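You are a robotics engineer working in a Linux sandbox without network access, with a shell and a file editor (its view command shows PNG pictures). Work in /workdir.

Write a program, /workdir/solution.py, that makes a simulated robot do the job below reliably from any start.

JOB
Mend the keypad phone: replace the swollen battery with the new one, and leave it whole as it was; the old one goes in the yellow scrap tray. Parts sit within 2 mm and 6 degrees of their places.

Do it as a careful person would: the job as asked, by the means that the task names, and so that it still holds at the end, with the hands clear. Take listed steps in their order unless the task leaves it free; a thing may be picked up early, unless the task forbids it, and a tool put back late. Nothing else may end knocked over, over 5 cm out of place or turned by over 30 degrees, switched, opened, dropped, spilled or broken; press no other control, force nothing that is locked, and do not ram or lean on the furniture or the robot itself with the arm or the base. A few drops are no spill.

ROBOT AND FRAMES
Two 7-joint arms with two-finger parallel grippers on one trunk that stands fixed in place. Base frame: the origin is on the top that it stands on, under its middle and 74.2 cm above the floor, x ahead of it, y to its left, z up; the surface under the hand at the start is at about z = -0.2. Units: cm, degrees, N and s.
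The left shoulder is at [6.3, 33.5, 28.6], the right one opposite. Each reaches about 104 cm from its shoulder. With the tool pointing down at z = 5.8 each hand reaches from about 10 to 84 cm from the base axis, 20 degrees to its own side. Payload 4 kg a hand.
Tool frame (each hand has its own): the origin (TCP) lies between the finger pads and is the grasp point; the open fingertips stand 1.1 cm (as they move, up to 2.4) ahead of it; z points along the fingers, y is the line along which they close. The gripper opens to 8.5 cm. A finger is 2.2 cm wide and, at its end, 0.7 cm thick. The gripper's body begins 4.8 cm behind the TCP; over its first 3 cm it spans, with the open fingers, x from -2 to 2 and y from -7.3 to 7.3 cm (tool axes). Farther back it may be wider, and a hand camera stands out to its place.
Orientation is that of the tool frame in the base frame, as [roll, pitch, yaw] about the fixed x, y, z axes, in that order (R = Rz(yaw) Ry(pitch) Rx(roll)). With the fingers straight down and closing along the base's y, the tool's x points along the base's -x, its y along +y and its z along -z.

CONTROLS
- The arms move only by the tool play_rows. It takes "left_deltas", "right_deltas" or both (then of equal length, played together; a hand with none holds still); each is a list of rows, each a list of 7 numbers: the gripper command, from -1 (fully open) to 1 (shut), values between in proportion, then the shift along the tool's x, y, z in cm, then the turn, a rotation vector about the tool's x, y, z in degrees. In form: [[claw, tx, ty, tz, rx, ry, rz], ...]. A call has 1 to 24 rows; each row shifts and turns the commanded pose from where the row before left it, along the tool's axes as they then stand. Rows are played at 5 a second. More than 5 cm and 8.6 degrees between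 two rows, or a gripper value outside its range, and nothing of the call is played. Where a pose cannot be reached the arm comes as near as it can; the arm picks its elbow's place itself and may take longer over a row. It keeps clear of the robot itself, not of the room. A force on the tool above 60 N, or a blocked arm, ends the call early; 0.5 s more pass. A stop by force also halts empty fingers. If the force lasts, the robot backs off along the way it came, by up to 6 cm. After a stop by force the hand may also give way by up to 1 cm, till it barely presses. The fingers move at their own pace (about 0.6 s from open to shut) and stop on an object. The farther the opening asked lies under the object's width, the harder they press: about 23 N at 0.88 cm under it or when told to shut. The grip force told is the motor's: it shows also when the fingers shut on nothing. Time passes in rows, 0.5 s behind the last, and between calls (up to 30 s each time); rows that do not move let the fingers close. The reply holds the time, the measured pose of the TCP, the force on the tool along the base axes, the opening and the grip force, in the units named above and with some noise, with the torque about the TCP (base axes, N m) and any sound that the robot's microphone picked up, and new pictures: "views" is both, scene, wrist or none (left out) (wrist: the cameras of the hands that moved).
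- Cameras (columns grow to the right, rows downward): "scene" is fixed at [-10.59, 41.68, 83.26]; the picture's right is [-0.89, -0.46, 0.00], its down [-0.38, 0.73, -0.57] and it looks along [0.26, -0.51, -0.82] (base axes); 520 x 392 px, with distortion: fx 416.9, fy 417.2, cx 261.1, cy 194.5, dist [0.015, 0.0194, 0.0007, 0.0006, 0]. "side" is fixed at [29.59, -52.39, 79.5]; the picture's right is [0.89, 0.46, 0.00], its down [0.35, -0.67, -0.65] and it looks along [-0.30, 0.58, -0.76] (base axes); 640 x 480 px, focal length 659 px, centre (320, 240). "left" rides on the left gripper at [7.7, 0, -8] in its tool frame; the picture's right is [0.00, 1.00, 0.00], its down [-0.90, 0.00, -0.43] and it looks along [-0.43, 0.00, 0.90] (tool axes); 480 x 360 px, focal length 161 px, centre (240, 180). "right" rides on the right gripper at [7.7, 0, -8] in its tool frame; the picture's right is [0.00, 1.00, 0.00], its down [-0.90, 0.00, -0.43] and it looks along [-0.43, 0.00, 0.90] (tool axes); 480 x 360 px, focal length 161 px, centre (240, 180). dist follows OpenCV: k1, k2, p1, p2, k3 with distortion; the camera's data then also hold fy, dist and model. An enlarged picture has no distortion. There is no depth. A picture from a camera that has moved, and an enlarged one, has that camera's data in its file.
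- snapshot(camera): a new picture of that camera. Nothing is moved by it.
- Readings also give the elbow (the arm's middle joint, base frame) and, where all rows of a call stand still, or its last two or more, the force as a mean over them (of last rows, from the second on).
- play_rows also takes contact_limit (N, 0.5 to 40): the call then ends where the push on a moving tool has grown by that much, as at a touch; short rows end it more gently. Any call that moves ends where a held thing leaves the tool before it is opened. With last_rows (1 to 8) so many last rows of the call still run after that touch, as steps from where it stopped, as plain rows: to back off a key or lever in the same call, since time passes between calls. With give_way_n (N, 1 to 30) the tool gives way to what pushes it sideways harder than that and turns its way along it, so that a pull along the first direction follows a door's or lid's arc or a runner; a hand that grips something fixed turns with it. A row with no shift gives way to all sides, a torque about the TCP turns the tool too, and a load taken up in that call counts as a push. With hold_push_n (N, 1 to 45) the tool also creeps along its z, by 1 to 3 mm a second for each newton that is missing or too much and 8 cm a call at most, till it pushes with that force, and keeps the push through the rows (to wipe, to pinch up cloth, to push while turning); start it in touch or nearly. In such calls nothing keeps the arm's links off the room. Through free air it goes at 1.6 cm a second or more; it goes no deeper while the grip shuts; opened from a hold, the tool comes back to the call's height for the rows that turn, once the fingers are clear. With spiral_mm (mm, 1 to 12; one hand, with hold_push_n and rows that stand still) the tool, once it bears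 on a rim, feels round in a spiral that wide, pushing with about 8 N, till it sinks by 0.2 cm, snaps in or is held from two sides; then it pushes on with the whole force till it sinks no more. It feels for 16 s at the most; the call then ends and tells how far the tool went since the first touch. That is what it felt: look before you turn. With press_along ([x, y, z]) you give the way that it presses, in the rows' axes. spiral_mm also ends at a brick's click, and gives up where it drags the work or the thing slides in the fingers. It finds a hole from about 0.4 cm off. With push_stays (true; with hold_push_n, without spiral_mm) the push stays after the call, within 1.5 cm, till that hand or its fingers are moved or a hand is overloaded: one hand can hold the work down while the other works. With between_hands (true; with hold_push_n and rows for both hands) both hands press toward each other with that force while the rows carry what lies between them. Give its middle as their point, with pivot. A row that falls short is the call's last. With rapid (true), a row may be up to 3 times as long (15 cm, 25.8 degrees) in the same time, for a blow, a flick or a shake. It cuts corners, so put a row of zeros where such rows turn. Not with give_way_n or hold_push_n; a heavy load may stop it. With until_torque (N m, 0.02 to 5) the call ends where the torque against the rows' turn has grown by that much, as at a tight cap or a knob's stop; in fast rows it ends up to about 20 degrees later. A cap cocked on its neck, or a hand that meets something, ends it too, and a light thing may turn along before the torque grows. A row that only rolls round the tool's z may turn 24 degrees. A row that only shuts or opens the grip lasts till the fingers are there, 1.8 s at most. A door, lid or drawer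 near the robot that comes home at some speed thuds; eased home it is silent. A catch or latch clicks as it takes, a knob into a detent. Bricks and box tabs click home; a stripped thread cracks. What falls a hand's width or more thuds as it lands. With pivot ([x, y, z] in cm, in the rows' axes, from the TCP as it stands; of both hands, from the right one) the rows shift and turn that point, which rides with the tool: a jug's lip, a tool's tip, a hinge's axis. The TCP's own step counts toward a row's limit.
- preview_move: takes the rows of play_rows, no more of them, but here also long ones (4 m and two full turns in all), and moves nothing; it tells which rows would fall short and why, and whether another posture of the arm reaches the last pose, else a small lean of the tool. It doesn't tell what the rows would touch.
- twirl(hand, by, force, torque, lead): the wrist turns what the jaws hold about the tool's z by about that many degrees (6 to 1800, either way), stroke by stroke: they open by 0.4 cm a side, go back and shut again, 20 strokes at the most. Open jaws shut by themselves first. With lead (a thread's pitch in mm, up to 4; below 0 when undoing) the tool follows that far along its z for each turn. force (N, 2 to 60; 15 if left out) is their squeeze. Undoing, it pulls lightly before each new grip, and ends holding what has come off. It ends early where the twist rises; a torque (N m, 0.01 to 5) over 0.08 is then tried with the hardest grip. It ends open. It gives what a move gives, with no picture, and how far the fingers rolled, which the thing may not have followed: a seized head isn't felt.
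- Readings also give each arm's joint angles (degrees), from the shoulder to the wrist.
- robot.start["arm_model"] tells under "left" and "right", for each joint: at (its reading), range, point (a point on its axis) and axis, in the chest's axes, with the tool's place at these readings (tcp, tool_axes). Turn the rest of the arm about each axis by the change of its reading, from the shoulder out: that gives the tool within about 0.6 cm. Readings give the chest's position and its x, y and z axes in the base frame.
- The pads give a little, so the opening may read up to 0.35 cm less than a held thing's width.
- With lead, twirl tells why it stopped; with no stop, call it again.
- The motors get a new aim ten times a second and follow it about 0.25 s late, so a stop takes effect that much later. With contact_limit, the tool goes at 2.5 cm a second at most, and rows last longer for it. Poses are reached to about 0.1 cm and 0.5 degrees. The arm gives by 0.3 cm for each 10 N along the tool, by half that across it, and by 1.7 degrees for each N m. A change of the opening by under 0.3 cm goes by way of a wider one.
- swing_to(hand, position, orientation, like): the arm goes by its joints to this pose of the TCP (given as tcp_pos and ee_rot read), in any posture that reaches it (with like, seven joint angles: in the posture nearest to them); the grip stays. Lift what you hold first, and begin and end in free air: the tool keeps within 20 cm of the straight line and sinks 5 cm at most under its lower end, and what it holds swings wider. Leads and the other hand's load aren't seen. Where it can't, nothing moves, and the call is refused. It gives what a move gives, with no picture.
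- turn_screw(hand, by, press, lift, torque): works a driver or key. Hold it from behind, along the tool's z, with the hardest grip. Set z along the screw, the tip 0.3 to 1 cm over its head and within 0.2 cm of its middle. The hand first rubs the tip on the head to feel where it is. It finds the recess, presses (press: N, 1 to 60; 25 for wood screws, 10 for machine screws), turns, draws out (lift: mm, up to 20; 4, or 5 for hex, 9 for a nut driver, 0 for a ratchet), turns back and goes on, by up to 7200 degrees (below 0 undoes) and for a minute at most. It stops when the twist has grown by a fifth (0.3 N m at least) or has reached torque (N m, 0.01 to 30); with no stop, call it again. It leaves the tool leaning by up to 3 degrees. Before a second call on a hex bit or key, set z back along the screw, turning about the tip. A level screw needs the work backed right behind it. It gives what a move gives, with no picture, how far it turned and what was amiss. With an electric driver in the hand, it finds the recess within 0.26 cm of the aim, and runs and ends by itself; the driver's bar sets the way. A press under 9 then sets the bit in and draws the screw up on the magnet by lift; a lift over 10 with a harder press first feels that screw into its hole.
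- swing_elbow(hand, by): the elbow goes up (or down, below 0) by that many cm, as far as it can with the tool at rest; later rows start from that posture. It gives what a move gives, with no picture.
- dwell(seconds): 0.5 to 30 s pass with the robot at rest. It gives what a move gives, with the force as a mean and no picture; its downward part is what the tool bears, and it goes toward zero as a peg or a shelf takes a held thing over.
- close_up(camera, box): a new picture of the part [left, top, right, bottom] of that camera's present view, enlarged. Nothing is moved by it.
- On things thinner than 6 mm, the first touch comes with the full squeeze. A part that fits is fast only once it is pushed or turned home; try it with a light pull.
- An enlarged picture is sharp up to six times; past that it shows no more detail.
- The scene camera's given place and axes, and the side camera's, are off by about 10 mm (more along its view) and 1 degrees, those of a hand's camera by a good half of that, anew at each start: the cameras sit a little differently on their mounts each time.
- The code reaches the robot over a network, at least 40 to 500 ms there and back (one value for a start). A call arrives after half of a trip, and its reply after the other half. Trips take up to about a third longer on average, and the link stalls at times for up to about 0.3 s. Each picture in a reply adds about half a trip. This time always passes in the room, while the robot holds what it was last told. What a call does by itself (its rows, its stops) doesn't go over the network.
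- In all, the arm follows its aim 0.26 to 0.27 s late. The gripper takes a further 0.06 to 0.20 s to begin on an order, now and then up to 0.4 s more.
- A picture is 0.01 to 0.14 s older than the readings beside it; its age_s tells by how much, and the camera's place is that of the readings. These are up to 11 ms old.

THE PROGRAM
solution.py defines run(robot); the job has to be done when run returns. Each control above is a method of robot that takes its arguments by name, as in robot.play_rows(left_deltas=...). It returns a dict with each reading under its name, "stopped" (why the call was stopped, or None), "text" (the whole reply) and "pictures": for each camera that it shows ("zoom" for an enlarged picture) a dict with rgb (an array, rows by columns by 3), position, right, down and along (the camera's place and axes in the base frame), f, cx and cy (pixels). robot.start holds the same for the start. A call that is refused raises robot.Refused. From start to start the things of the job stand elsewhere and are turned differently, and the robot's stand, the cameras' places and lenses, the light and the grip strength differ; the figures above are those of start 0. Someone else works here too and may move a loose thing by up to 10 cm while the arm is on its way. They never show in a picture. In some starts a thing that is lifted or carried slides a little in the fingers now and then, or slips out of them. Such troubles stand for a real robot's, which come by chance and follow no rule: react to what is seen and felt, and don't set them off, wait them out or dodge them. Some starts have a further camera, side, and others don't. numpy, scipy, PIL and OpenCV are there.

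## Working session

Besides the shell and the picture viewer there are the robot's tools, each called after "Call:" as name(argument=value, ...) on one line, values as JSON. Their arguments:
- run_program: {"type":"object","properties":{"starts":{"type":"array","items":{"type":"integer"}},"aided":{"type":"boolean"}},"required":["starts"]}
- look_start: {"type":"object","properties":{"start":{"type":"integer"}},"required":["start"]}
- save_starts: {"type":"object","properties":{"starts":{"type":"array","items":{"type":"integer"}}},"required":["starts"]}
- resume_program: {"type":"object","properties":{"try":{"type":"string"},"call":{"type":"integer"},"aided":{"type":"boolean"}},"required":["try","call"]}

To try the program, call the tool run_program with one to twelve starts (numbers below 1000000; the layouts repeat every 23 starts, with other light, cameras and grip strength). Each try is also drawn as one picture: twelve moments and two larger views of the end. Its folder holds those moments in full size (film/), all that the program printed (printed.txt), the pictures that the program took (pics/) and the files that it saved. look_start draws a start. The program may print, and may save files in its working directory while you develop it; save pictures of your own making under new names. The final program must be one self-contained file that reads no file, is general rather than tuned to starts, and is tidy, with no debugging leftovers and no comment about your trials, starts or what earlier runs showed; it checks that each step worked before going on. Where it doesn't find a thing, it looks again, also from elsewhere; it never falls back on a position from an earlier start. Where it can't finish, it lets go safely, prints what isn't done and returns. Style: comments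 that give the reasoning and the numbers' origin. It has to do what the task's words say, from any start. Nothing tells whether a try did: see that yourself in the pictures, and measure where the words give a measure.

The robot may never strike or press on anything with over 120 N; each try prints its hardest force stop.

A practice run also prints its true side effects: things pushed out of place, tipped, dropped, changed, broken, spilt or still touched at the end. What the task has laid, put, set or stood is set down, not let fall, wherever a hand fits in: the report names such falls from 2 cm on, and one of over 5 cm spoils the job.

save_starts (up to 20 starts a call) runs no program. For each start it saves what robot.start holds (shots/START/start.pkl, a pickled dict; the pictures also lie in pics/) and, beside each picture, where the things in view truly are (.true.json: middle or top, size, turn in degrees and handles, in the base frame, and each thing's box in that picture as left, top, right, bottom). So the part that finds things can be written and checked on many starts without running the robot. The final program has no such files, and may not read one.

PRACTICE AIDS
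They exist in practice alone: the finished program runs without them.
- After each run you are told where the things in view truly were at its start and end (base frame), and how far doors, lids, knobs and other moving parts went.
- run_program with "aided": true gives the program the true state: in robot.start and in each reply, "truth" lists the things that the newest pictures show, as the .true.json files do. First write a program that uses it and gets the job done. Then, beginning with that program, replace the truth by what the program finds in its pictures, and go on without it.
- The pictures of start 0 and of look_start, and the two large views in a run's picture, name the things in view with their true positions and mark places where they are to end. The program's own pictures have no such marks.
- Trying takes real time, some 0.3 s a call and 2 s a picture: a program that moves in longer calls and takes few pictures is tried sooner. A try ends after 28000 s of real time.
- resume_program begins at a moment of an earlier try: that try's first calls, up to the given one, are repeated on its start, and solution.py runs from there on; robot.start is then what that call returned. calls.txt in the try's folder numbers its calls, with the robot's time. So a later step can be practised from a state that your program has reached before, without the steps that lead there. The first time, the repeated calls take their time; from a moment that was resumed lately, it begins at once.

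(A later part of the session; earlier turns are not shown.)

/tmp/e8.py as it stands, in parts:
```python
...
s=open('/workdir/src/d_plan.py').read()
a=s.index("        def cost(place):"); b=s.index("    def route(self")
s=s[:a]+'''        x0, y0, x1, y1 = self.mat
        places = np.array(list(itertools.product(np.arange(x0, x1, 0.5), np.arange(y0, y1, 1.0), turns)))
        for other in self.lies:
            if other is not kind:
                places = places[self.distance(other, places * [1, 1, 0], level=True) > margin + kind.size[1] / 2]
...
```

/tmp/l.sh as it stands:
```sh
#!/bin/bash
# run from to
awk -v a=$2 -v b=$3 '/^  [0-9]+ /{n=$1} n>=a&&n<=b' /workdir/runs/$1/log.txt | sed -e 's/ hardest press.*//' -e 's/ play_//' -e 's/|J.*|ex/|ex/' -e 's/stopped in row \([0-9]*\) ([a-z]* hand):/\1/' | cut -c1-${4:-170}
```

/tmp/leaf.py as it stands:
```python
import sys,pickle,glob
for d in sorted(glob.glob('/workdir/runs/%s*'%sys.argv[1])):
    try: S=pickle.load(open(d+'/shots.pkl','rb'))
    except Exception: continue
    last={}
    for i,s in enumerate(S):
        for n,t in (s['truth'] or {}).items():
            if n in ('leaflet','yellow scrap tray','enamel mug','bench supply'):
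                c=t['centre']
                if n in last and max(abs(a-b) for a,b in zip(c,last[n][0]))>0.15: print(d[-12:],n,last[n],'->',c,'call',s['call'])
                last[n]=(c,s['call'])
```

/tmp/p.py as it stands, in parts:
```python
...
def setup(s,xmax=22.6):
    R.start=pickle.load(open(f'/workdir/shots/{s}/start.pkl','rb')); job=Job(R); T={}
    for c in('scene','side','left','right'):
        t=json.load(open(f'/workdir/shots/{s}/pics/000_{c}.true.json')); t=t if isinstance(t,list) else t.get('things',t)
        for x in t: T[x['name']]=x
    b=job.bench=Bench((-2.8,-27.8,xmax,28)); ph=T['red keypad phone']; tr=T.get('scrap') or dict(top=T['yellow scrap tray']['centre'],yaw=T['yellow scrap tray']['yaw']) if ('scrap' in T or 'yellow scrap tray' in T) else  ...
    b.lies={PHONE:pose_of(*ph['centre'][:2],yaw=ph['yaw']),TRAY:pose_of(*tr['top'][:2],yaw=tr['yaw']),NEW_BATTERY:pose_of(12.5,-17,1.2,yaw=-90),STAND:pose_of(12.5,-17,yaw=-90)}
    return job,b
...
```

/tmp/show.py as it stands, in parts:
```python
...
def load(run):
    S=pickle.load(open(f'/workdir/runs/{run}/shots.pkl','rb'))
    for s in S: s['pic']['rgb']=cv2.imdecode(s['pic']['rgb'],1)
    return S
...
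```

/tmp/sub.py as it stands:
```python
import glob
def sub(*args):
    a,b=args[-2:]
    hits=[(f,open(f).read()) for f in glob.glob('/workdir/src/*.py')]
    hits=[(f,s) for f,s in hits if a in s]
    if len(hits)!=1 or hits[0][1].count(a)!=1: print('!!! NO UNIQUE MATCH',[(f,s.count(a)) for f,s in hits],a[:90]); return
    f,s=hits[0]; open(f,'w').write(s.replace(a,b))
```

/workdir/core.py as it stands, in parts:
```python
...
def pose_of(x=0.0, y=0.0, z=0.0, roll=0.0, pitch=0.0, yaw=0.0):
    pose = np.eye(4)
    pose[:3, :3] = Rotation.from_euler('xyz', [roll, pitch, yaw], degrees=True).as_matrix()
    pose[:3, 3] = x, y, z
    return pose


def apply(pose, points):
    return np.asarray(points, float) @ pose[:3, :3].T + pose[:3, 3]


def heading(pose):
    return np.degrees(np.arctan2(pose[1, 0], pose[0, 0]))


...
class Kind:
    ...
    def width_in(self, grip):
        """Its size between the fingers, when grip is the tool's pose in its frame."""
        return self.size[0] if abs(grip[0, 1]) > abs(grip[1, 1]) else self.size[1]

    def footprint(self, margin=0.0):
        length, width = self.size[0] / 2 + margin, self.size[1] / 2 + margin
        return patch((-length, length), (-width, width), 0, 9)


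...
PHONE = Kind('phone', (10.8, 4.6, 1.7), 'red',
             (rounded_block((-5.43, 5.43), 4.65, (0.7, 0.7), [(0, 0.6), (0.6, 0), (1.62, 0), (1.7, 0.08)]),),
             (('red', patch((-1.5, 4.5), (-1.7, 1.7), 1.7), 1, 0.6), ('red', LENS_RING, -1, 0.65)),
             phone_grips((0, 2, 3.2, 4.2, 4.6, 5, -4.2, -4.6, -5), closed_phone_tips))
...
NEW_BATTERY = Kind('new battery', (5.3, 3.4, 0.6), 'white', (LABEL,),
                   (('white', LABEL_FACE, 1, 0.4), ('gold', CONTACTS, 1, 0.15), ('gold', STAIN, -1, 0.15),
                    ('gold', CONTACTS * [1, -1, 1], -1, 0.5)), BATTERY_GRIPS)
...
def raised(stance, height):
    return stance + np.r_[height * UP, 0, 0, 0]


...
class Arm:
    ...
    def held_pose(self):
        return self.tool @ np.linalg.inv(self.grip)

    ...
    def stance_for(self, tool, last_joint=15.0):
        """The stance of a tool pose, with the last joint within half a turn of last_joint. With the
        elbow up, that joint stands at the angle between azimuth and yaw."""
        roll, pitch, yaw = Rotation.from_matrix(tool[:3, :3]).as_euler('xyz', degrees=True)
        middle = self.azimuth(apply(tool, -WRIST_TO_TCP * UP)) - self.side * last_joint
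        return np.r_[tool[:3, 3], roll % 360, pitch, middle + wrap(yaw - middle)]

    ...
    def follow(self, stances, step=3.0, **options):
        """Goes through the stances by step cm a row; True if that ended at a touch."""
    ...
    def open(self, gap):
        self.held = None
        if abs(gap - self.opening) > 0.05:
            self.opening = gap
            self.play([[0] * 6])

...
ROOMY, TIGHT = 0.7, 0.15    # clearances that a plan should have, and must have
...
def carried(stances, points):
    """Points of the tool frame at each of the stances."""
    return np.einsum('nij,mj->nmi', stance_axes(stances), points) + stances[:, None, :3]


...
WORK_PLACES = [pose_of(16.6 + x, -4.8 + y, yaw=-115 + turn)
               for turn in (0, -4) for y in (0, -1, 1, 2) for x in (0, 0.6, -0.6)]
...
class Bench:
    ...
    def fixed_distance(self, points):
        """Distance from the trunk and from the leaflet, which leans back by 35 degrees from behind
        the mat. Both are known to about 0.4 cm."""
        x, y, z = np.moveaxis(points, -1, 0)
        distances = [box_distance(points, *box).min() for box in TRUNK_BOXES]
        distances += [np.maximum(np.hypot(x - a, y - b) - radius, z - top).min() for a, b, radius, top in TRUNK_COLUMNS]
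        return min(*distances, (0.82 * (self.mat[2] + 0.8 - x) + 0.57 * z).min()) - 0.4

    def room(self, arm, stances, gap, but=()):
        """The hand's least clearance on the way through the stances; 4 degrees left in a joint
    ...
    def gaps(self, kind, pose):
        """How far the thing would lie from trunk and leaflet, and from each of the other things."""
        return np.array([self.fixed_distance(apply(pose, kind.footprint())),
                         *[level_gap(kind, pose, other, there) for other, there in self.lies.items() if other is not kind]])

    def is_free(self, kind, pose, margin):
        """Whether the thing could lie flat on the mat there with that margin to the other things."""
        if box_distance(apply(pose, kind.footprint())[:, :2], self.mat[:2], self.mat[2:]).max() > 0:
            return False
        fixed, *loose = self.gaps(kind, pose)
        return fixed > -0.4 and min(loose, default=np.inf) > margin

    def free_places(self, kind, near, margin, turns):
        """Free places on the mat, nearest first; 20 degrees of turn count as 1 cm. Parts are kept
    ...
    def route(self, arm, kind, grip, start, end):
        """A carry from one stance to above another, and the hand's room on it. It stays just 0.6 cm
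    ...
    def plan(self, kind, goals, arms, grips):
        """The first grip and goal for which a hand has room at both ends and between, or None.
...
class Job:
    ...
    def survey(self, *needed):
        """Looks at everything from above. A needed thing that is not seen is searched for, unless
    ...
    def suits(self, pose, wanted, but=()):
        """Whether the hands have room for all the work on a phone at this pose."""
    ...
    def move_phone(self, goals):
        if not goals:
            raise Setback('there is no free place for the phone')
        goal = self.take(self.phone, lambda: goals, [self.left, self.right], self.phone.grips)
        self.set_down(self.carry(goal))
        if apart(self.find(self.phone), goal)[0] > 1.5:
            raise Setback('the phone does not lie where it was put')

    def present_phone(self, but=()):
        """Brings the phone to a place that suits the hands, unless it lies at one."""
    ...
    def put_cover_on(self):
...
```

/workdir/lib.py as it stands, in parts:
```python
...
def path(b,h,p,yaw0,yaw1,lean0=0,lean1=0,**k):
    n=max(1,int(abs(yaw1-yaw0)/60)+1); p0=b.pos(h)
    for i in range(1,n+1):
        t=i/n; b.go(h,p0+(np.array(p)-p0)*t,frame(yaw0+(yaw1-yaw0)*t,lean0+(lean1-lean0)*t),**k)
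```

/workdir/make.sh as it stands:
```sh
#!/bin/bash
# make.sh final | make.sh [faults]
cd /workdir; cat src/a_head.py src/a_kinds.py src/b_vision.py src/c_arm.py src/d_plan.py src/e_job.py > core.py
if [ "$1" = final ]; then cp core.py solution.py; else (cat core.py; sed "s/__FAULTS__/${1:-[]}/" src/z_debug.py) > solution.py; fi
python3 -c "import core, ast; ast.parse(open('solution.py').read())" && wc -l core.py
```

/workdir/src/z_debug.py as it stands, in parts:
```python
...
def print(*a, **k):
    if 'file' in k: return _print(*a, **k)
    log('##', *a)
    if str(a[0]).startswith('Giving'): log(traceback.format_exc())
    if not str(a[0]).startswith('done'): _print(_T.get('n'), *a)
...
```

Call:
run_program(starts=[128,118,119,112], aided=true)

```text
start 128: the program ran to its end; ended at 571 s after 273 calls; force stops 0; side effects: none; picture: runs/048_start128/film.png
truly, at the start (base frame, cm): red keypad phone middle [13.5, -1.7, 0.9], turned -113.0 degrees; new battery middle [12.5, -17.0, 1.5], turned -90.0 degrees; battery cover middle [12.9, -3.2, 1.3], turned -113.0 degrees; scrap top [9.2, 14.7, 0.4], turned -67.0 degrees; leaflet middle [33.7, -0.5, 13.1], turned -92.0 degrees; enamel mug middle [37.0, -31.0, 3.8], turned -125.0 degrees; yellow scrap tray middle [9.2, 14.7, 1.5], turned -67.0 degrees
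truly, at the end (base frame, cm): red keypad phone middle [13.4, -1.8, 0.9], turned -114.0 degrees; new battery middle [12.8, -3.2, 1.2], turned -114.0 degrees; battery cover middle [12.7, -3.3, 1.3], turned -114.0 degrees; swollen battery middle [9.0, 14.9, 0.7], turned -133.0 degrees; scrap top [9.2, 14.7, 0.4], turned -67.0 degrees; enamel mug middle [37.0, -31.0, 3.8], turned -125.0 degrees; bench supply middle [12.9, -51.5, 6.6], turned -90.0 degrees; sticky notes middle [35.0, 48.0, 0.3], turned -73.0 degrees; yellow scrap tray middle [9.2, 14.7, 1.5], turned -67.0 degrees; leaflet middle [33.7, -0.5, 13.1], turned -92.0 degrees; back shell middle [4.2, 57.5, 1.4], turned -90.0 degrees; red plug middle [-5.5, -47.0, 0.3], turned 0.0 degrees
119 INJECT hem swollen battery (12.71 5.61 3.65 | 0.0 0.3 -100.0)
120 the swollen battery slipped out of the fingers
cpu 63 looks 83 elbow 28

start 118: the program ran to its end; ended at 511 s after 259 calls; force stops 0; side effects: none; picture: runs/048_start118/film.png
truly, at the start (base frame, cm): red keypad phone middle [17.3, 2.4, 0.9], turned -125.0 degrees; new battery middle [12.5, -17.0, 1.5], turned -90.0 degrees; battery cover middle [16.4, 1.1, 1.3], turned -125.0 degrees; scrap top [9.6, 18.7, 0.4], turned -116.0 degrees; leaflet middle [34.1, 0.0, 13.1], turned -90.0 degrees; enamel mug middle [37.0, -31.0, 3.8], turned -125.0 degrees; yellow scrap tray middle [9.6, 18.7, 1.5], turned -116.0 degrees; sticky notes middle [35.0, 48.0, 0.3], turned -73.0 degrees
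truly, at the end (base frame, cm): red keypad phone middle [17.4, 2.3, 0.9], turned -125.0 degrees; new battery middle [16.6, 1.1, 1.2], turned -125.0 degrees; battery cover middle [16.5, 1.0, 1.3], turned -125.0 degrees; swollen battery middle [9.6, 18.8, 0.7], turned -175.0 degrees; scrap top [9.6, 18.7, 0.4], turned -116.0 degrees; enamel mug middle [37.0, -31.0, 3.8], turned -125.0 degrees; bench supply middle [12.9, -51.5, 6.6], turned -90.0 degrees; sticky notes middle [35.0, 48.0, 0.3], turned -73.0 degrees; yellow scrap tray middle [9.6, 18.7, 1.5], turned -116.0 degrees; leaflet middle [34.1, 0.0, 13.1], turned -90.0 degrees; back shell middle [4.2, 57.5, 1.4], turned -90.0 degrees; red plug middle [-5.5, -47.0, 0.3], turned 0.0 degrees
118 INJECT hem swollen battery (12.63 1.29 2.39 | -0.1 0.2 -145.1)
119 the swollen battery slipped out of the fingers
198 the fingers met something beside the cover
cpu 87 looks 82 elbow 28

start 119: the program ran to its end; ended at 679 s after 311 calls; force stops 0; side effects: none; picture: runs/048_start119/film.png
truly, at the start (base frame, cm): red keypad phone middle [16.2, 1.6, 0.9], turned -69.0 degrees; new battery middle [12.5, -17.0, 1.5], turned -90.0 degrees; battery cover middle [16.8, 0.1, 1.3], turned -69.0 degrees; scrap top [4.8, 13.8, 0.4], turned -93.0 degrees; leaflet middle [34.6, 7.4, 13.1], turned -89.0 degrees; enamel mug middle [37.0, -31.0, 3.8], turned -125.0 degrees; yellow scrap tray middle [4.8, 13.8, 1.5], turned -93.0 degrees
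truly, at the end (base frame, cm): red keypad phone middle [16.4, 1.6, 0.9], turned -69.0 degrees; new battery middle [16.9, 0.3, 1.2], turned -69.0 degrees; battery cover middle [16.9, 0.1, 1.3], turned -69.0 degrees; swollen battery middle [4.9, 13.8, 0.7], turned -135.0 degrees; scrap top [4.8, 13.8, 0.4], turned -93.0 degrees; enamel mug middle [37.0, -31.0, 3.8], turned -125.0 degrees; bench supply middle [12.9, -51.5, 6.6], turned -90.0 degrees; sticky notes middle [35.0, 48.0, 0.3], turned -73.0 degrees; leaflet middle [34.6, 7.4, 13.1], turned -89.0 degrees; yellow scrap tray middle [4.8, 13.8, 1.5], turned -93.0 degrees; back shell middle [4.2, 57.5, 1.4], turned -90.0 degrees; red plug middle [-5.5, -47.0, 0.3], turned 0.0 degrees
42 the phone slipped out of the fingers
103 the cover slipped out of the fingers
128 the fingers closed to 3.73 cm, not on the cover
182 the swollen battery slipped out of the fingers
cpu 91 looks 103 elbow 28

start 112: the program ran to its end; ended at 564 s after 312 calls; force stops 0; side effects: none; picture: runs/048_start112/film.png
truly, at the start (base frame, cm): red keypad phone middle [15.2, 4.5, 0.9], turned -72.0 degrees; new battery middle [12.5, -17.0, 1.5], turned -90.0 degrees; battery cover middle [15.7, 3.0, 1.3], turned -72.0 degrees; scrap top [8.5, 19.1, 0.4], turned -93.0 degrees; leaflet middle [34.2, 8.2, 13.1], turned -89.0 degrees; enamel mug middle [37.0, -31.0, 3.8], turned -125.0 degrees; sticky notes middle [35.0, 48.0, 0.3], turned -73.0 degrees; yellow scrap tray middle [8.5, 19.1, 1.5], turned -93.0 degrees
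truly, at the end (base frame, cm): red keypad phone middle [15.4, 4.6, 0.9], turned -72.0 degrees; new battery middle [15.9, 3.2, 1.2], turned -71.0 degrees; battery cover middle [15.9, 3.1, 1.3], turned -72.0 degrees; swollen battery middle [8.5, 19.1, 0.7], turned -162.0 degrees; scrap top [8.5, 19.1, 0.4], turned -93.0 degrees; enamel mug middle [37.0, -31.0, 3.8], turned -125.0 degrees; bench supply middle [12.9, -51.5, 6.6], turned -90.0 degrees; sticky notes middle [35.0, 48.0, 0.3], turned -73.0 degrees; leaflet middle [34.2, 8.2, 13.1], turned -89.0 degrees; yellow scrap tray middle [8.5, 19.1, 1.5], turned -93.0 degrees; back shell middle [4.2, 57.5, 1.4], turned -90.0 degrees; red plug middle [-5.5, -47.0, 0.3], turned 0.0 degrees
117 the swollen battery slipped out of the fingers
173 the new battery slipped out of the fingers
187 the new battery did not lie flat
290 the phone slipped out of the fingers
cpu 113 looks 109 elbow 27
```

```bash
cd /workdir; grep -H -E 'PLAN_CLEARING' runs/048*/log.txt | cut -c1-200; /tmp/l.sh 048_start118 190 200 170 | grep -v -E 'FIT|LOOK|tray' | head -20
```

```text
runs/048_start128/log.txt:    PLAN_CLEARING ('cover', 'right', '(0.00 0.00 1.60 | 180.0 0.0 90.0)', '(18.50 18.00 0.00 | 0.0 0.0 -84.9)') 1.5s
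  190 371s l swing 27.98 35.03 27.02 | 179.8 -0.1 -0.1 |F -1.1 |g 4.31 0.1 |ex -1 
  191 372s r 28.0 -35.0 27.0 | -179.9 0.1 -0.1 |F 0.2 |g 8.53 0.1 |ex 0 
  192 378s r swing 17.01 -2.01 26.0 | -179.8 0.1 179.9 |F -0.6 |g 8.53 0.0 |ex 8 
  193 380s r 17.0 -2.01 25.99 | -179.9 0.1 179.8 |F -0.8 |g 5.72 0.1 |ex 8 
  194 382s r 18.11 6.41 8.3 | 179.8 -0.2 -114.7 |F 0.2 |g 5.72 0.1 |ex 17 
    SEE cover (18.17 6.40 -0.02 | 0.0 -0.0 -115.3) TRUE (18.2 6.4 0.0 | tilt 0 yaw -115.0) match 1.00 signs [1.]
  196 386s r 18.32 6.35 3.9 | 180.0 0.4 -115.3 |F 0.3 |g 5.72 0.0 |ex 18 
  197 387s r 18.14 6.35 3.8 | 179.9 -0.1 -115.8 |F 0.4 |g 5.72 0.0 |ex 17 
  198 390s r 18.18 6.42 2.71 | 179.8 -0.1 -115.3 |F 0.7 |g 5.72 0.4 |ex 18 10 touch
## the fingers met something beside the cover
  199 391s r 18.17 6.43 2.71 | -179.7 -0.2 -115.3 |F -0.4 |g 7.64 0.0 |ex 17 
  200 393s r 18.19 6.38 8.75 | -179.7 0.0 -115.3 |F 0.5 |g 7.64 0.0 |ex 17 
```

```bash
cd /workdir; /tmp/l.sh 048_start118 200 215 170 | grep -E 'SEE cover|PLAN|##' | head; grep -E 'PLAN|##|SEE swollen' runs/048_start118/log.txt | sed -n '6,22p' | cut -c1-170
```

```text
    SEE cover None TRUE (12.0 4.6 0.0 | tilt 0 yaw -116.0) 
    SEE cover (11.98 4.68 0.02 | 0.0 0.0 -116.0) TRUE (12.0 4.6 0.0 | tilt 0 yaw -116.0) match 0.99 signs [1.]
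    SEE cover (11.98 4.67 0.02 | 0.0 0.0 -116.0) TRUE (12.0 4.6 0.0 | tilt 0 yaw -116.0) match 0.99 signs [1.]
    PLAN ('right', '(0.00 0.00 2.37 | 180.0 0.0 180.0)', '(15.67 -6.21 0.90 | 0.0 -0.0 -115.8)') 0.2s
    PLAN ('right', '(0.00 0.00 2.37 | 180.0 0.0 180.0)', '(15.67 -6.21 0.90 | 0.0 -0.0 -115.8)') 0.2s
    SEE cover (11.89 4.52 -0.12 | -0.0 0.0 -116.0) TRUE (12.0 4.6 0.0 | tilt 0 yaw -116.0) match 0.98 signs [0.9]
    PLAN ('right', '(0.00 0.00 2.48 | 180.0 0.0 0.0)', '(9.46 18.74 0.40 | 0.0 0.0 -145.6)') 0.2s
    SEE swollen battery (15.79 -6.11 0.89 | -0.0 0.0 -115.6) TRUE (15.9 -6.1 0.9 | tilt 0 yaw -116.0) match 1.00 signs [0.87 0.72]
    PLAN ('right', '(-0.00 -0.80 2.18 | 180.0 0.0 90.0)', '(11.55 8.80 0.00 | 0.0 0.0 -142.2)') 0.3s
    PLAN ('right', '(2.10 0.00 2.48 | 180.0 0.0 0.0)', '(12.70 8.01 0.00 | 0.0 0.0 -133.7)') 0.9s
    PLAN ('right', '(1.40 0.00 2.48 | 180.0 0.0 180.0)', '(11.67 8.08 0.00 | 0.0 0.0 -129.5)') 0.1s
    PLAN ('right', '(0.00 0.80 2.18 | 180.0 0.0 90.0)', '(12.75 6.52 0.00 | 0.0 0.0 -107.1)') 0.3s
    PLAN ('right', '(0.00 0.00 2.18 | 180.0 0.0 90.0)', '(13.16 9.45 0.00 | 0.0 0.0 -121.6)') 0.2s
    PLAN ('right', '(0.00 0.00 2.48 | 180.0 0.0 180.0)', '(10.59 7.87 0.00 | 0.0 0.0 -111.2)') 0.1s
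    PLAN ('right', '(2.10 0.00 2.48 | 180.0 0.0 180.0)', '(12.46 8.84 0.00 | 0.0 0.0 -135.1)') 0.4s
    PLAN ('right', '(2.10 0.00 2.48 | 180.0 0.0 0.0)', '(12.63 5.76 0.00 | 0.0 0.0 -121.1)') 0.8s
    PLAN ('right', '(0.00 0.00 2.48 | 180.0 0.0 180.0)', '(10.31 7.81 0.00 | 0.0 0.0 -127.7)') 0.1s
    PLAN ('right', '(0.00 0.00 2.18 | 180.0 0.0 90.0)', '(12.49 5.24 0.00 | 0.0 0.0 -99.6)') 0.1s
    PLAN ('right', '(0.00 0.00 2.48 | 180.0 0.0 0.0)', '(12.40 8.37 0.00 | 0.0 0.0 -116.0)') 0.6s
    PLAN ('right', '(0.00 0.80 2.18 | 180.0 0.0 90.0)', '(12.42 5.79 0.00 | 0.0 0.0 -109.7)') 0.3s
    PLAN ('right', '(2.10 0.00 2.48 | 180.0 0.0 0.0)', '(12.82 7.98 0.00 | 0.0 0.0 -138.2)') 0.7s
    PLAN ('right', '(0.00 0.92 2.46 | 180.0 27.0 90.0)', '(11.94 4.57 0.00 | 0.0 0.0 -118.6)') 1.3s
    PLAN ('right', '(0.00 0.80 2.18 | 180.0 0.0 90.0)', '(13.31 7.76 0.00 | 0.0 0.0 -120.7)') 0.8s
```

```bash
cd /workdir; python3 - <<'EOF'
import sys; sys.path.insert(0,'/tmp')
from sub import sub
sub("u = rng.uniform(); p = pose_of(*(a[:2, 3] * (1 - u) + goal[:2, 3] * u + rng.normal(size=2) * 1.8), yaw=heading(a) + rng.normal() * 20)",
    "p = pose_of(*(np.array([12.9, -0.8]) + rng.normal(size=2) * 1.0), yaw=heading(a) + rng.normal() * 15)")
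sub("if 0.25 < b.gaps(kind, p)[1:].min() < 0.9 and b.route(arm, kind, arm.grip, arm.stance, arm.stance_for(p @ arm.grip))[1] > 0.3 and",
    "if 0.15 < b.gaps(kind, p)[1:].min() < 0.6 and b.route(arm, kind, arm.grip, arm.stance, arm.stance_for(p @ arm.grip))[1] > 0.1 and")
sub("""    print('INJECT hem',""","""    arm.follow([raised(arm.stance, 1.75 - arm.held_pose[2, 3] + 0.1)], step=0.3, contact_limit=3)
    print('INJECT hem',""")
EOF
./make.sh "[[('hem swollen battery',0,0,1)]]"
```

```text
1574 core.py
```

Call:
run_program(starts=[129,130,131], aided=true)

```text
start 129: the program ran to its end; ended at 624 s after 277 calls; force stops 0; side effects: none; picture: runs/049_start129/film.png
truly, at the start (base frame, cm): red keypad phone middle [10.1, -1.5, 0.9], turned -95.0 degrees; new battery middle [12.5, -17.0, 1.5], turned -90.0 degrees; battery cover middle [10.0, -3.1, 1.3], turned -95.0 degrees; scrap top [3.9, 17.9, 0.4], turned -83.0 degrees; leaflet middle [33.1, 3.6, 13.1], turned -90.0 degrees; enamel mug middle [37.0, -31.0, 3.8], turned -125.0 degrees
truly, at the end (base frame, cm): red keypad phone middle [10.5, -2.4, 0.9], turned -97.0 degrees; new battery middle [10.4, -4.0, 1.2], turned -97.0 degrees; battery cover middle [10.3, -4.0, 1.3], turned -97.0 degrees; swollen battery middle [3.6, 18.0, 0.7], turned -165.0 degrees; scrap top [3.9, 17.9, 0.4], turned -83.0 degrees; enamel mug middle [37.0, -31.0, 3.8], turned -125.0 degrees; bench supply middle [12.9, -51.5, 6.6], turned -90.0 degrees; sticky notes middle [35.0, 48.0, 0.3], turned -73.0 degrees; leaflet middle [35.4, 4.2, 13.1], turned -90.0 degrees; yellow scrap tray middle [3.9, 17.9, 1.5], turned -83.0 degrees; back shell middle [4.2, 57.5, 1.4], turned -90.0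 degrees; red plug middle [-5.5, -47.0, 0.3], turned 0.0 degrees
117 INJECT hem swollen battery (13.57 0.48 1.84 | 0.1 -0.1 -133.9)
118 the swollen battery slipped out of the fingers
cpu 77 looks 83 elbow 28

start 130: the program ran to its end; ended at 647 s after 284 calls; force stops 0; side effects: none; picture: runs/049_start130/film.png
truly, at the start (base frame, cm): red keypad phone middle [17.1, 1.4, 0.9], turned -84.0 degrees; new battery middle [12.5, -17.0, 1.5], turned -90.0 degrees; battery cover middle [17.3, -0.2, 1.3], turned -84.0 degrees; scrap top [13.4, 17.3, 0.4], turned -80.0 degrees; leaflet middle [34.4, 1.1, 13.1], turned -89.0 degrees; enamel mug middle [37.0, -31.0, 3.8], turned -125.0 degrees; yellow scrap tray middle [13.4, 17.3, 1.5], turned -80.0 degrees; sticky notes middle [35.0, 48.0, 0.3], turned -73.0 degrees
truly, at the end (base frame, cm): red keypad phone middle [17.2, 1.3, 0.9], turned -83.0 degrees; new battery middle [17.4, -0.2, 1.2], turned -83.0 degrees; battery cover middle [17.4, -0.3, 1.3], turned -83.0 degrees; swollen battery middle [13.5, 17.3, 0.7], turned -176.0 degrees; scrap top [13.4, 17.3, 0.4], turned -80.0 degrees; enamel mug middle [37.0, -31.0, 3.8], turned -125.0 degrees; bench supply middle [12.9, -51.5, 6.6], turned -90.0 degrees; sticky notes middle [35.0, 48.0, 0.3], turned -73.0 degrees; yellow scrap tray middle [13.4, 17.3, 1.5], turned -80.0 degrees; leaflet middle [34.4, 1.1, 13.1], turned -89.0 degrees; back shell middle [4.2, 57.5, 1.4], turned -90.0 degrees; red plug middle [-5.5, -47.0, 0.3], turned 0.0 degrees
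124 INJECT hem swollen battery (12.91 0.47 1.70 | -0.2 0.3 -145.1)
125 the swollen battery slipped out of the fingers
cpu 65 looks 83 elbow 28

start 131: the program ran to its end; ended at 659 s after 289 calls; force stops 0; side effects: none; picture: runs/049_start131/film.png
truly, at the start (base frame, cm): red keypad phone middle [15.2, -5.5, 0.9], turned -95.0 degrees; new battery middle [12.5, -17.0, 1.5], turned -90.0 degrees; battery cover middle [15.0, -7.1, 1.3], turned -95.0 degrees; scrap top [13.5, 13.3, 0.4], turned -87.0 degrees; enamel mug middle [37.0, -31.0, 3.8], turned -125.0 degrees; leaflet middle [33.6, 4.9, 13.1], turned -93.0 degrees; bench supply middle [12.9, -51.5, 6.6], turned -90.0 degrees; yellow scrap tray middle [13.5, 13.3, 1.5], turned -87.0 degrees
truly, at the end (base frame, cm): red keypad phone middle [15.3, -5.6, 0.9], turned -94.0 degrees; new battery middle [15.2, -7.1, 1.2], turned -94.0 degrees; battery cover middle [15.1, -7.1, 1.3], turned -95.0 degrees; swollen battery middle [13.5, 13.1, 0.7], turned -179.0 degrees; scrap top [13.5, 13.3, 0.4], turned -87.0 degrees; enamel mug middle [37.0, -31.0, 3.8], turned -125.0 degrees; bench supply middle [12.9, -51.5, 6.6], turned -90.0 degrees; sticky notes middle [35.0, 48.0, 0.3], turned -73.0 degrees; leaflet middle [33.6, 4.9, 13.1], turned -93.0 degrees; yellow scrap tray middle [13.5, 13.3, 1.5], turned -87.0 degrees; red plug middle [-5.5, -47.0, 0.3], turned 0.0 degrees
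123 INJECT hem swollen battery (13.06 0.41 1.85 | -0.4 -0.1 -149.0)
124 the swollen battery slipped out of the fingers
cpu 75 looks 83 elbow 28
```

```bash
cd /workdir; python3 /tmp/leaf.py 049; grep -H -E 'PLAN_CLEARING' runs/049*/log.txt | cut -c1-200;  /tmp/l.sh 049_start129 1 6 200 | head; python3 - <<'EOF'
import pickle
S=pickle.load(open('/workdir/runs/049_start129/shots.pkl','rb'))
print([(s['call'],s['truth']['leaflet']['centre'][:2]) for s in S if s['truth'] and 'leaflet' in s['truth']][:3])
EOF
head -6 runs/049_start129/log.txt | cut -c1-200
```

```text
049_start129 leaflet ([33.1, 3.6, 13.1], 264) -> [35.4, 4.2, 13.1] call 275
runs/049_start129/log.txt:    PLAN_CLEARING ('open phone', 'left', '(2.00 0.00 2.37 | 180.0 0.0 0.0)', '(16.50 -7.75 0.00 | 0.0 0.0 -175.5)') 4.1s
runs/049_start130/log.txt:    PLAN_CLEARING ('open phone', 'left', '(2.00 0.00 2.37 | 180.0 0.0 0.0)', '(16.75 -5.75 0.00 | 0.0 0.0 -144.1)') 3.0s
runs/049_start131/log.txt:    PLAN_CLEARING ('open phone', 'left', '(0.00 0.00 2.37 | 180.0 0.0 0.0)', '(16.75 -7.75 0.00 | 0.0 0.0 -174.0)') 2.8s
  1 1s r 27.94 -15.84 34.02 | -180.0 0.2 180.0 |F 0.0 |g 8.55 0.0 |ex 2 
  2 10s r swing 27.95 -35.01 27.01 | -179.7 0.0 0.0 |F -0.1 |g 8.55 0.0 |ex -1 
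  3 11s l 27.91 8.35 33.97 | -180.0 0.2 180.0 |F 0.3 |g 8.52 0.2 |ex 8 
  4 18s l swing 27.99 35.01 27.03 | -180.0 0.2 0.0 |F 0.4 |g 8.52 0.0 |ex 0 
  5 25s l swing 16.99 1.98 25.96 | -179.9 0.2 180.0 |F -0.1 |g 8.52 0.0 |ex 8 
  6 LOOK #0 None
[(6, [33.1, 3.6]), (8, [33.1, 3.6]), (9, [33.1, 3.6])]
  1 1s r play_ 27.94 -15.84 34.02 | -180.0 0.2 180.0 |F 0.0 |g 8.55 0.0 |J 1 -4 -32 103 -2 79 145 |ex 2 
  2 10s r swing 27.95 -35.01 27.01 | -179.7 0.0 0.0 |F -0.1 |g 8.55 0.0 |J -7 -9 -1 122 0 67 6 |ex -1 
  3 11s l play_ 27.91 8.35 33.97 | -180.0 0.2 180.0 |F 0.3 |g 8.52 0.2 |J 26 3 -23 97 1 79 130 |ex 8 
  4 18s l swing 27.99 35.01 27.03 | -180.0 0.2 0.0 |F 0.4 |g 8.52 0.0 |J -5 -9 0 122 0 67 5 |ex 0 
  5 25s l swing 16.99 1.98 25.96 | -179.9 0.2 180.0 |F -0.1 |g 8.52 0.0 |J 64 6 -7 109 1 64 108 |ex 8 
  6 LOOK #0 None
```

Call:
save_starts(starts=[129])

```text
shots/129: start.pkl, pics/000_scene.true.json, pics/000_right.true.json, pics/000_left.true.json, pics/000_side.true.json
```

```bash
cd /workdir; awk '/^  264 /,0' runs/049_start129/log.txt | grep -v FIT | cut -c1-190 | head -32
```

```text
  264 LOOK #81 phone
    SEE phone (16.10 -7.66 0.07 | 0.0 0.0 -176.5) TRUE (16.3 -7.7 0.0 | tilt 0 yaw -176.0) match 0.97 signs [1.   0.72]
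  265 589s l play_ 11.28 -7.97 5.59 | 180.0 -0.1 -176.7 |F -0.6 |g 5.74 0.0 |J 79 35 -3 111 3 32 90 |ex 10 
  266 590s l play_ 11.13 -7.95 5.6 | -179.9 -0.1 -176.7 |F 0.5 |g 5.74 0.1 |J 79 35 -3 112 3 32 90 |ex 10 
  267 594s l play_ 11.18 -7.9 3.17 | 179.9 0.2 -176.3 |F 0.2 |g 5.74 0.1 |J 80 38 -3 112 4 29 89 |ex 10 
  268 596s l play_ 11.18 -7.91 3.2 | 179.9 0.1 -176.3 |F 0.2 |g 4.61 26.0 |J 80 38 -3 112 4 29 89 |ex 10 
  269 597s l play_ 11.15 -7.89 3.72 | 179.9 0.1 -176.3 |F -0.8 |g 4.61 26.5 |J 80 37 -3 112 4 29 89 |ex 10 
  270 606s l play_ 9.54 -7.75 3.78 | -179.8 0.0 -94.9 |F -0.8 |g 4.61 26.3 |J 97 37 17 113 -20 31 29 |ex 3 
  271 608s l play_ 9.53 -7.7 3.43 | 179.9 0.3 -94.8 |F -1.5 |g 4.61 26.9 |J 97 38 18 113 -22 31 30 |ex 3 
  272 609s l play_ 9.46 -7.68 3.35 | 179.9 0.2 -94.8 |F 0.2 |g 4.61 26.2 |J 97 38 18 113 -22 31 30 |ex 3 stopped in row 3 (left hand): touch
    LOWER 0.1800136908620118 0.0s
  273 611s l play_ 9.46 -7.67 3.34 | 179.9 0.3 -94.8 |F -1.1 |g 5.53 0.0 |J 97 38 18 113 -22 31 30 |ex 3 
  274 614s l play_ 9.53 -7.73 9.41 | 179.9 0.2 -94.8 |F 0.5 |g 5.53 0.1 |J 100 31 21 111 -17 40 26 |ex 2 
  275 LOOK #82 phone
    SEE phone (10.40 -2.45 0.04 | 0.0 0.0 -97.0) TRUE (10.5 -2.4 0.0 | tilt 0 yaw -97.0) match 0.97 signs [1.   0.58]
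## done: put the phone back
  276 618s l play_ 19.88 2.07 21.95 | 179.8 0.1 -94.8 |F 0.0 |g 5.53 0.1 |J 92 10 31 113 -6 57 37 |ex 6 
  277 624s l swing 27.98 35.03 26.99 | 179.9 -0.1 -0.1 |F -0.4 |g 5.53 0.0 |J -4 -9 1 122 0 67 5 |ex -1 
## done: clear the hands away
```

```bash
cd /workdir; cp core.py /tmp/core_old.py; cat > /tmp/e16.py <<'EOF'
import sys; sys.path.insert(0,'/tmp')
from sub import sub
sub('''        return self.roomiest(arm, [way for _, way in sorted(routes, key=lambda route: route[0])], ROOMY,
                             kind.width_in(grip), self.lies)

    def roomiest(self, arm, ways, wanted, gap, but=()):
        """The first of the ways with the room wanted, or as much as at its ends, else the one with
        most. Returns it and its room."""
        rooms = []
        for way in ways:
            rooms.append(self.room(arm, way, gap, but))
            if rooms[-1] > min(wanted, self.room(arm, way[:1], gap, but), self.room(arm, way[-1:], gap, but)) - 0.05:
                return way, rooms[-1]
        return ways[np.argmax(rooms)], max(rooms)

''','''        ways = [way for _, way in sorted(routes, key=lambda route: route[0])]
        return roomiest(ways, ROOMY, lambda way: self.room_to_carry(arm, kind, grip, way))

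''')
sub('''        return room > min(TIGHT, self.room(arm, way[:1], kind.width_in(grip), self.lies) - 0.1)
''','''        return room > min(TIGHT, self.room_to_carry(arm, kind, grip, way[:1]) - 0.1)
''')
sub('''        way, room = self.roomiest(arm, ways, 1.5, arm.opening)
''','''        way, room = roomiest(ways, 1.5, lambda way: self.room(arm, way, arm.opening))
''')
sub('''    def gaps(self, kind, pose):
''','''    def room_to_carry(self, arm, kind, grip, way):
        """The room of the hand and of what it holds on a way that passes over the other things."""
        load = carried(way, apply(np.linalg.inv(grip), kind.footprint()))
        return min(self.room(arm, way, kind.width_in(grip), self.lies), self.fixed_distance(load) + 0.4)

    def gaps(self, kind, pose):
''')
sub('''@dataclass
class Move:
''','''def roomiest(ways, wanted, room):
    """The first of the ways with the room() wanted, or as much as at its ends, else the one with
    most. Returns it and its room."""
    rooms = []
    for way in ways:
        rooms.append(room(way))
        if rooms[-1] > min(wanted, room(way[:1]), room(way[-1:])) - 0.05:
            return way, rooms[-1]
    return ways[np.argmax(rooms)], max(rooms)


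@dataclass
class Move:
''')
sub('''"""A carry from one stance to above another, and the hand's room on it.''','''"""A carry from one stance to above another, and the room on it.''')
EOF
python3 /tmp/e16.py; ./make.sh
cat > /tmp/p10.py <<'EOF'
import sys; sys.path.insert(0,'/tmp')
from p import *
def g(m,job,b):
    if not m: return None
    a=m.arm; way,room=b.route(a,m.kind,m.grip,a.stance_for(b.lies[m.kind]@m.grip),a.stance_for(m.goal@m.grip))
    return '%s sh %.1f room %.1f len %d'%(a.name[0],m.grip[0,3],room,len(way))
for s in range(int(sys.argv[1]),23,2):
    job,b=setup(s); home=b.lies[PHONE]; arms=[job.left,job.right]
    if job.suits(home,TIGHT): print(s,'suits'); continue
    free=[q for q in WORK_PLACES if b.is_free(PHONE,q,1.0)]; goals=list(itertools.islice((q for q in free if job.suits(q,ROOMY)),2))
    m=b.plan(PHONE,goals,arms,PHONE.grips); o=g(m,job,b); b.lies[PHONE]=WORK_PLACES[0]; del b.lies[NEW_BATTERY]
    print(s,o,'| back',g(b.plan(PHONE,[home],arms,PHONE.grips),job,b),flush=True)
if sys.argv[1]=='0':
    job,b=setup(14); home=b.lies[PHONE]; b.lies[PHONE]=pose_of(16.3,-7.7,yaw=-176); del b.lies[NEW_BATTERY]
    print('129',g(b.plan(PHONE,[home],[job.left,job.right],PHONE.grips),job,b))
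EOF
(python3 /tmp/p10.py 0 > /tmp/o1.txt 2>&1 &  python3 /tmp/p10.py 1 > /tmp/o2.txt 2>&1; wait); cat /tmp/o1.txt /tmp/o2.txt; (python3 /tmp/p.py 0 > /tmp/o1.txt 2>&1 &  python3 /tmp/p.py 1 > /tmp/o2.txt 2>&1; wait); cat /tmp/o1.txt /tmp/o2.txt | cut -d' ' -f1,4- | tr -s ' ' | sed 's/.*cover//' | sed 's/[0-9.]*s back/back/' | sort | uniq -c
```

```text
1580 core.py
0 l sh -4.7 room 0.0 len 7 | back l sh 5.1 room 0.2 len 6
2 l sh 0.0 room 1.3 len 4 | back l sh 0.0 room 1.3 len 4
4 l sh 2.0 room 1.0 len 8 | back l sh 2.0 room 1.0 len 8
6 l sh 0.0 room 0.8 len 14 | back l sh 0.0 room 0.8 len 14
8 l sh 2.0 room 0.9 len 9 | back l sh 2.0 room 0.9 len 9
10 l sh 2.0 room 0.7 len 9 | back l sh 2.0 room 0.7 len 9
12 l sh 4.6 room 1.0 len 6 | back l sh 4.6 room 1.0 len 6
14 l sh 5.1 room 0.5 len 7 | back l sh 5.1 room 0.5 len 7
16 l sh 2.0 room 1.1 len 4 | back l sh 2.0 room 1.1 len 4
18 l sh -4.2 room 1.4 len 9 | back l sh -4.2 room 1.4 len 9
20 l sh 4.2 room 1.0 len 12 | back l sh 4.2 room 1.0 len 12
22 l sh 0.0 room 1.3 len 5 | back l sh 0.0 room 1.3 len 5
129 None
1 r sh -4.7 room 0.9 len 11 | back r sh -4.7 room 0.9 len 11
3 l sh 0.0 room 1.3 len 9 | back l sh 0.0 room 1.3 len 9
5 r sh -5.3 room 0.3 len 11 | back r sh -5.3 room 0.3 len 11
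7 l sh 5.0 room 0.8 len 6 | back l sh 5.0 room 0.8 len 6
9 l sh -4.6 room 1.0 len 4 | back l sh -4.6 room 1.0 len 4
11 r sh -4.7 room 1.1 len 6 | back r sh -4.7 room 1.1 len 6
13 r sh -4.7 room 1.3 len 6 | back r sh -4.7 room 1.3 len 6
15 l sh 0.0 room 1.2 len 8 | back l sh 0.0 room 1.2 len 8
17 l sh -4.2 room 0.9 len 12 | back l sh -4.2 room 0.9 len 12
19 l sh 4.7 room 0.9 len 4 | back l sh 4.7 room 0.9 len 4
21 l sh 0.0 room 1.3 len 9 | back l sh 0.0 room 1.3 len 9
      1  (array([ 0.2, 19.2]), -85) back r scrap ('r', -145) new l
      1  (array([ 2.7, 16.2]), -115) back r scrap ('r', -145) new l
      1  (array([ 3.2, 16.2]), -115) back r scrap ('r', -145) new l
      1  (array([15.7, 6.2]), -175) back r scrap ('r', -145) new l
      1  (array([15.7, 7.2]), -115) back r scrap ('r', -115) new l
     12  (array([15.7, 7.2]), -115) back r scrap ('r', -145) new l
      1  (array([16.7, 7.2]), -115) back r scrap ('r', -145) new l
      1  (array([17.7, 6.2]), 155) back r scrap ('r', -145) new l
      1  (array([18.2, 11.2]), -175) back r scrap ('r', -145) new l
      2  (array([18.2, 6.2]), -175) back r scrap ('r', -145) new l
      1  (array([18.2, 7.2]), -115) back r scrap ('r', -145) new l
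```

```bash
cd /workdir; cat > /tmp/e17.py <<'EOF'
import sys; sys.path.insert(0,'/tmp')
from sub import sub
sub('''        bench = self.bench
        self.put_cover_on()
        self.survey(PHONE)
        if self.home is not None:
            goals = [self.home]
            if (bench.gaps(PHONE, self.home)[1:].min() < 0.2
                    or bench.plan(PHONE, goals, [self.left, self.right], PHONE.grips) is None):
                goals = list(itertools.islice(bench.free_places(PHONE, self.home, 1.5, [0]), 12))
            self.move_phone(goals)
''','''        """Brings the phone to where it came from, by way of the work place if need be, or close to there."""
        bench = self.bench

        def reachable(goals):
            free = [goal for goal in goals if bench.gaps(PHONE, goal)[1:].min() > 0.2]
            return free if free and bench.plan(PHONE, free, [self.left, self.right], PHONE.grips) else None
        self.put_cover_on()
        self.survey(PHONE)
        if self.home is not None:
            if not reachable([self.home]):
                self.present_phone()
            if goals := reachable([self.home]) or reachable(itertools.islice(bench.free_places(PHONE, self.home, 1.5, [0]), 12)):
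                self.move_phone(goals)
            else:
                print('there is no way back to where the phone lay; it stays at the work place')
''')
EOF
python3 /tmp/e17.py; ./make.sh "[[('hem swollen battery',0,0,1)]]"
```

```text
1586 core.py
```

Call:
run_program(starts=[129,143], aided=true)

```text
start 129: the program ran to its end; ended at 603 s after 268 calls; force stops 0; side effects: none; picture: runs/051_start129/film.png
truly, at the start (base frame, cm): red keypad phone middle [10.1, -1.5, 0.9], turned -95.0 degrees; new battery middle [12.5, -17.0, 1.5], turned -90.0 degrees; battery cover middle [10.0, -3.1, 1.3], turned -95.0 degrees; scrap top [3.9, 17.9, 0.4], turned -83.0 degrees; leaflet middle [33.1, 3.6, 13.1], turned -90.0 degrees; enamel mug middle [37.0, -31.0, 3.8], turned -125.0 degrees
truly, at the end (base frame, cm): red keypad phone middle [10.1, -1.3, 0.9], turned -95.0 degrees; new battery middle [9.9, -2.7, 1.2], turned -95.0 degrees; battery cover middle [9.9, -2.9, 1.3], turned -95.0 degrees; swollen battery middle [3.6, 18.1, 0.7], turned 172.0 degrees; scrap top [3.9, 17.9, 0.4], turned -83.0 degrees; enamel mug middle [37.0, -31.0, 3.8], turned -125.0 degrees; bench supply middle [12.9, -51.5, 6.6], turned -90.0 degrees; sticky notes middle [35.0, 48.0, 0.3], turned -73.0 degrees; leaflet middle [33.1, 3.6, 13.1], turned -90.0 degrees; yellow scrap tray middle [3.9, 17.9, 1.5], turned -83.0 degrees; back shell middle [4.2, 57.5, 1.4], turned -90.0 degrees; red plug middle [-5.5, -47.0, 0.3], turned 0.0 degrees
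117 INJECT hem swollen battery (12.38 -0.78 1.92 | 0.0 0.1 -158.3)
118 the swollen battery slipped out of the fingers
cpu 74 looks 83 elbow 28

start 143: the program ran to its end; ended at 705 s after 349 calls; force stops 0; side effects: none; picture: runs/051_start143/film.png
truly, at the start (base frame, cm): red keypad phone middle [9.9, -0.4, 0.9], turned -93.0 degrees; new battery middle [12.5, -17.0, 1.5], turned -90.0 degrees; battery cover middle [9.8, -2.0, 1.3], turned -93.0 degrees; scrap top [4.8, 14.5, 0.4], turned -104.0 degrees; enamel mug middle [37.0, -31.0, 3.8], turned -125.0 degrees; leaflet middle [34.8, 2.5, 13.1], turned -89.0 degrees; bench supply middle [12.9, -51.5, 6.6], turned -90.0 degrees
truly, at the end (base frame, cm): red keypad phone middle [16.6, -4.2, 0.9], turned -116.0 degrees; new battery middle [12.5, -17.0, 1.5], turned -90.0 degrees; battery cover middle [14.9, 6.1, 0.4], turned -115.0 degrees; swollen battery middle [21.9, 6.3, 0.3], turned -119.0 degrees; scrap top [4.8, 14.5, 0.4], turned -104.0 degrees; enamel mug middle [37.0, -31.0, 3.8], turned -125.0 degrees; bench supply middle [12.9, -51.5, 6.6], turned -90.0 degrees; sticky notes middle [35.0, 48.0, 0.3], turned -73.0 degrees; leaflet middle [34.8, 2.5, 13.1], turned -89.0 degrees; yellow scrap tray middle [4.8, 14.5, 1.5], turned -104.0 degrees; back shell middle [4.2, 57.5, 1.4], turned -90.0 degrees; red plug middle [-5.5, -47.0, 0.3], turned 0.0 degrees
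116 there is no free way for the swollen battery
158 the fingers closed to 4.31 cm, not on the swollen battery
178 the fingers closed to 4.25 cm, not on the swollen battery
200 the fingers closed to 4.28 cm, not on the swollen battery
221 the fingers closed to 4.27 cm, not on the swollen battery
243 the fingers closed to 4.32 cm, not on the swollen battery
264 the fingers closed to 4.34 cm, not on the swollen battery
286 the fingers closed to 4.3 cm, not on the swollen battery
308 there is no free way for the swollen battery
345 the fingers closed to 4.27 cm, not on the swollen battery
345 Giving up (GiveUp('10 attempts failed')). Not done: put the swollen battery in the tray; put the new battery in; put the cover on; put the phone back; clear the hands away
cpu 159 looks 154 elbow 28
```

```bash
cd /workdir; /tmp/l.sh 051_start143 114 159 165 | grep -v -E 'FIT|LOOK|tray|new batt|PLAN None|PLAN_DRAG None' | awk '!/^    PLAN \(/ || c++>=0' | tail -42 | cut -c1-165
```

```text
  114 218s r 15.99 -5.62 4.68 | 179.9 0.2 -115.6 |F 0.3 |g 4.51 0.1 |ex 17 
  115 220s r 16.0 -5.54 3.37 | 179.9 0.3 -115.6 |F 0.3 |g 4.51 0.1 |ex 17 
  116 222s r 16.0 -5.54 3.38 | 179.9 0.2 -115.6 |F 0.7 |g 3.41 30.9 |ex 17 
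## there is no free way for the swollen battery
    SEE open phone None TRUE (16.7 -4.2 0.0 | tilt 0 yaw -116.0) 
    SEE open phone None TRUE (16.7 -4.2 0.0 | tilt 0 yaw -116.0) 
    SEE open phone None TRUE (16.7 -4.2 0.0 | tilt 0 yaw -116.0) 
    SEE open phone None TRUE (16.7 -4.2 0.0 | tilt 0 yaw -116.0) 
    SEE open phone None TRUE (16.7 -4.2 0.0 | tilt 0 yaw -116.0) 
    SEE cover None TRUE (14.9 6.1 0.0 | tilt 0 yaw -115.0) 
    SEE cover (16.69 -0.11 1.18 | -18.8 -2.0 -28.5) TRUE (14.9 6.1 0.0 | tilt 0 yaw -115.0) match 1.00 signs [1.]
    SPARE_PLACE (17.75 6.00 0.00 | 0.0 0.0 -115.5) 0.5s
  133 283s r 16.01 -5.6 5.13 | 179.9 0.3 -115.6 |F 0.2 |g 3.41 30.9 |ex 17 
  134 288s r 17.75 6.01 4.84 | 179.9 0.2 -115.6 |F 0.5 |g 3.41 31.7 |ex 18 
  135 292s r 17.71 6.01 3.52 | 179.9 0.2 -115.6 |F -0.2 |g 3.41 31.5 |ex 18 
  136 293s r 17.74 6.18 3.26 | 179.9 0.2 -115.6 |F 2.7 |g 3.41 31.4 |ex 19 
  137 295s r 17.73 6.11 3.27 | 179.9 0.2 -115.6 |F 0.6 |g 3.41 31.2 |ex 19 3 touch
    LOWER 0.7999962486828966 0.0s
  138 296s r 17.72 6.12 3.26 | 179.9 0.2 -115.6 |F -0.4 |g 4.3 0.2 |ex 19 
  139 298s r 17.7 6.07 9.18 | 179.9 0.3 -115.6 |F -0.7 |g 4.3 0.1 |ex 18 
  140 301s r 17.02 -1.93 26.09 | 179.8 0.3 -180.0 |F 0.8 |g 4.3 0.0 |ex 8 
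    SEE open phone (16.48 -4.14 0.04 | 0.0 -0.0 -115.7) TRUE (16.6 -4.2 0.0 | tilt 0 yaw -116.0) match 1.00 signs [0.96 0.32]
    SEE cover None TRUE (14.9 6.1 0.0 | tilt 0 yaw -115.0) 
    SEE cover (14.79 6.18 -0.04 | 0.0 -0.0 -115.1) TRUE (14.9 6.1 0.0 | tilt 0 yaw -115.0) match 0.75 signs [0.92]
    SEE swollen battery (17.75 6.01 0.70 | -15.3 -1.2 -115.4) TRUE (18.1 6.0 0.0 | tilt 20 yaw -115.0) match 0.99 signs [0.75 0.89]
  148 311s r 16.95 -2.02 26.04 | -179.8 -0.2 -179.8 |F -0.3 |g 4.3 0.1 |ex 8 
    IS_SCRAPPED False 0.5s
    SEE swollen battery (17.75 6.01 0.71 | -15.5 -1.2 -115.3) TRUE (18.1 6.0 0.0 | tilt 20 yaw -115.0) match 0.99 signs [0.75 0.9 ]
    PLAN ('right', '(-0.00 -0.80 2.18 | 180.0 0.0 90.0)', '(4.62 14.62 0.40 | 0.0 0.0 -115.3)') 0.4s
  152 314s r 16.94 -2.01 26.03 | -179.8 -0.2 -179.8 |F 0.4 |g 6.41 0.1 |ex 8 
  153 320s r 17.17 5.63 10.36 | -179.9 -0.1 -9.9 |F 0.5 |g 6.41 0.1 |ex 6 
  154 321s r 17.2 6.34 9.03 | 180.0 -0.1 -25.6 |F 0.8 |g 6.41 0.1 |ex 5 
    SEE swollen battery (17.92 5.98 0.57 | -15.4 -1.0 -115.0) TRUE (18.1 6.0 0.0 | tilt 20 yaw -115.0) match 1.00 signs [0.71 0.99]
  156 325s r 17.28 6.25 4.22 | 180.0 -0.2 -25.1 |F 0.8 |g 6.41 0.0 |ex 6 
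  157 328s r 17.25 6.24 2.62 | 179.8 0.2 -25.1 |F -0.2 |g 6.41 0.0 |ex 7 
  158 329s r 17.28 6.36 2.98 | 179.9 0.3 -25.1 |F 8.0 |g 4.31 0.9 |ex 7 
## the fingers closed to 4.31 cm, not on the swollen battery
  159 332s r 17.25 6.37 3.01 | 179.8 0.2 -25.1 |F 0.5 |g 6.19 0.0 |ex 7 
```

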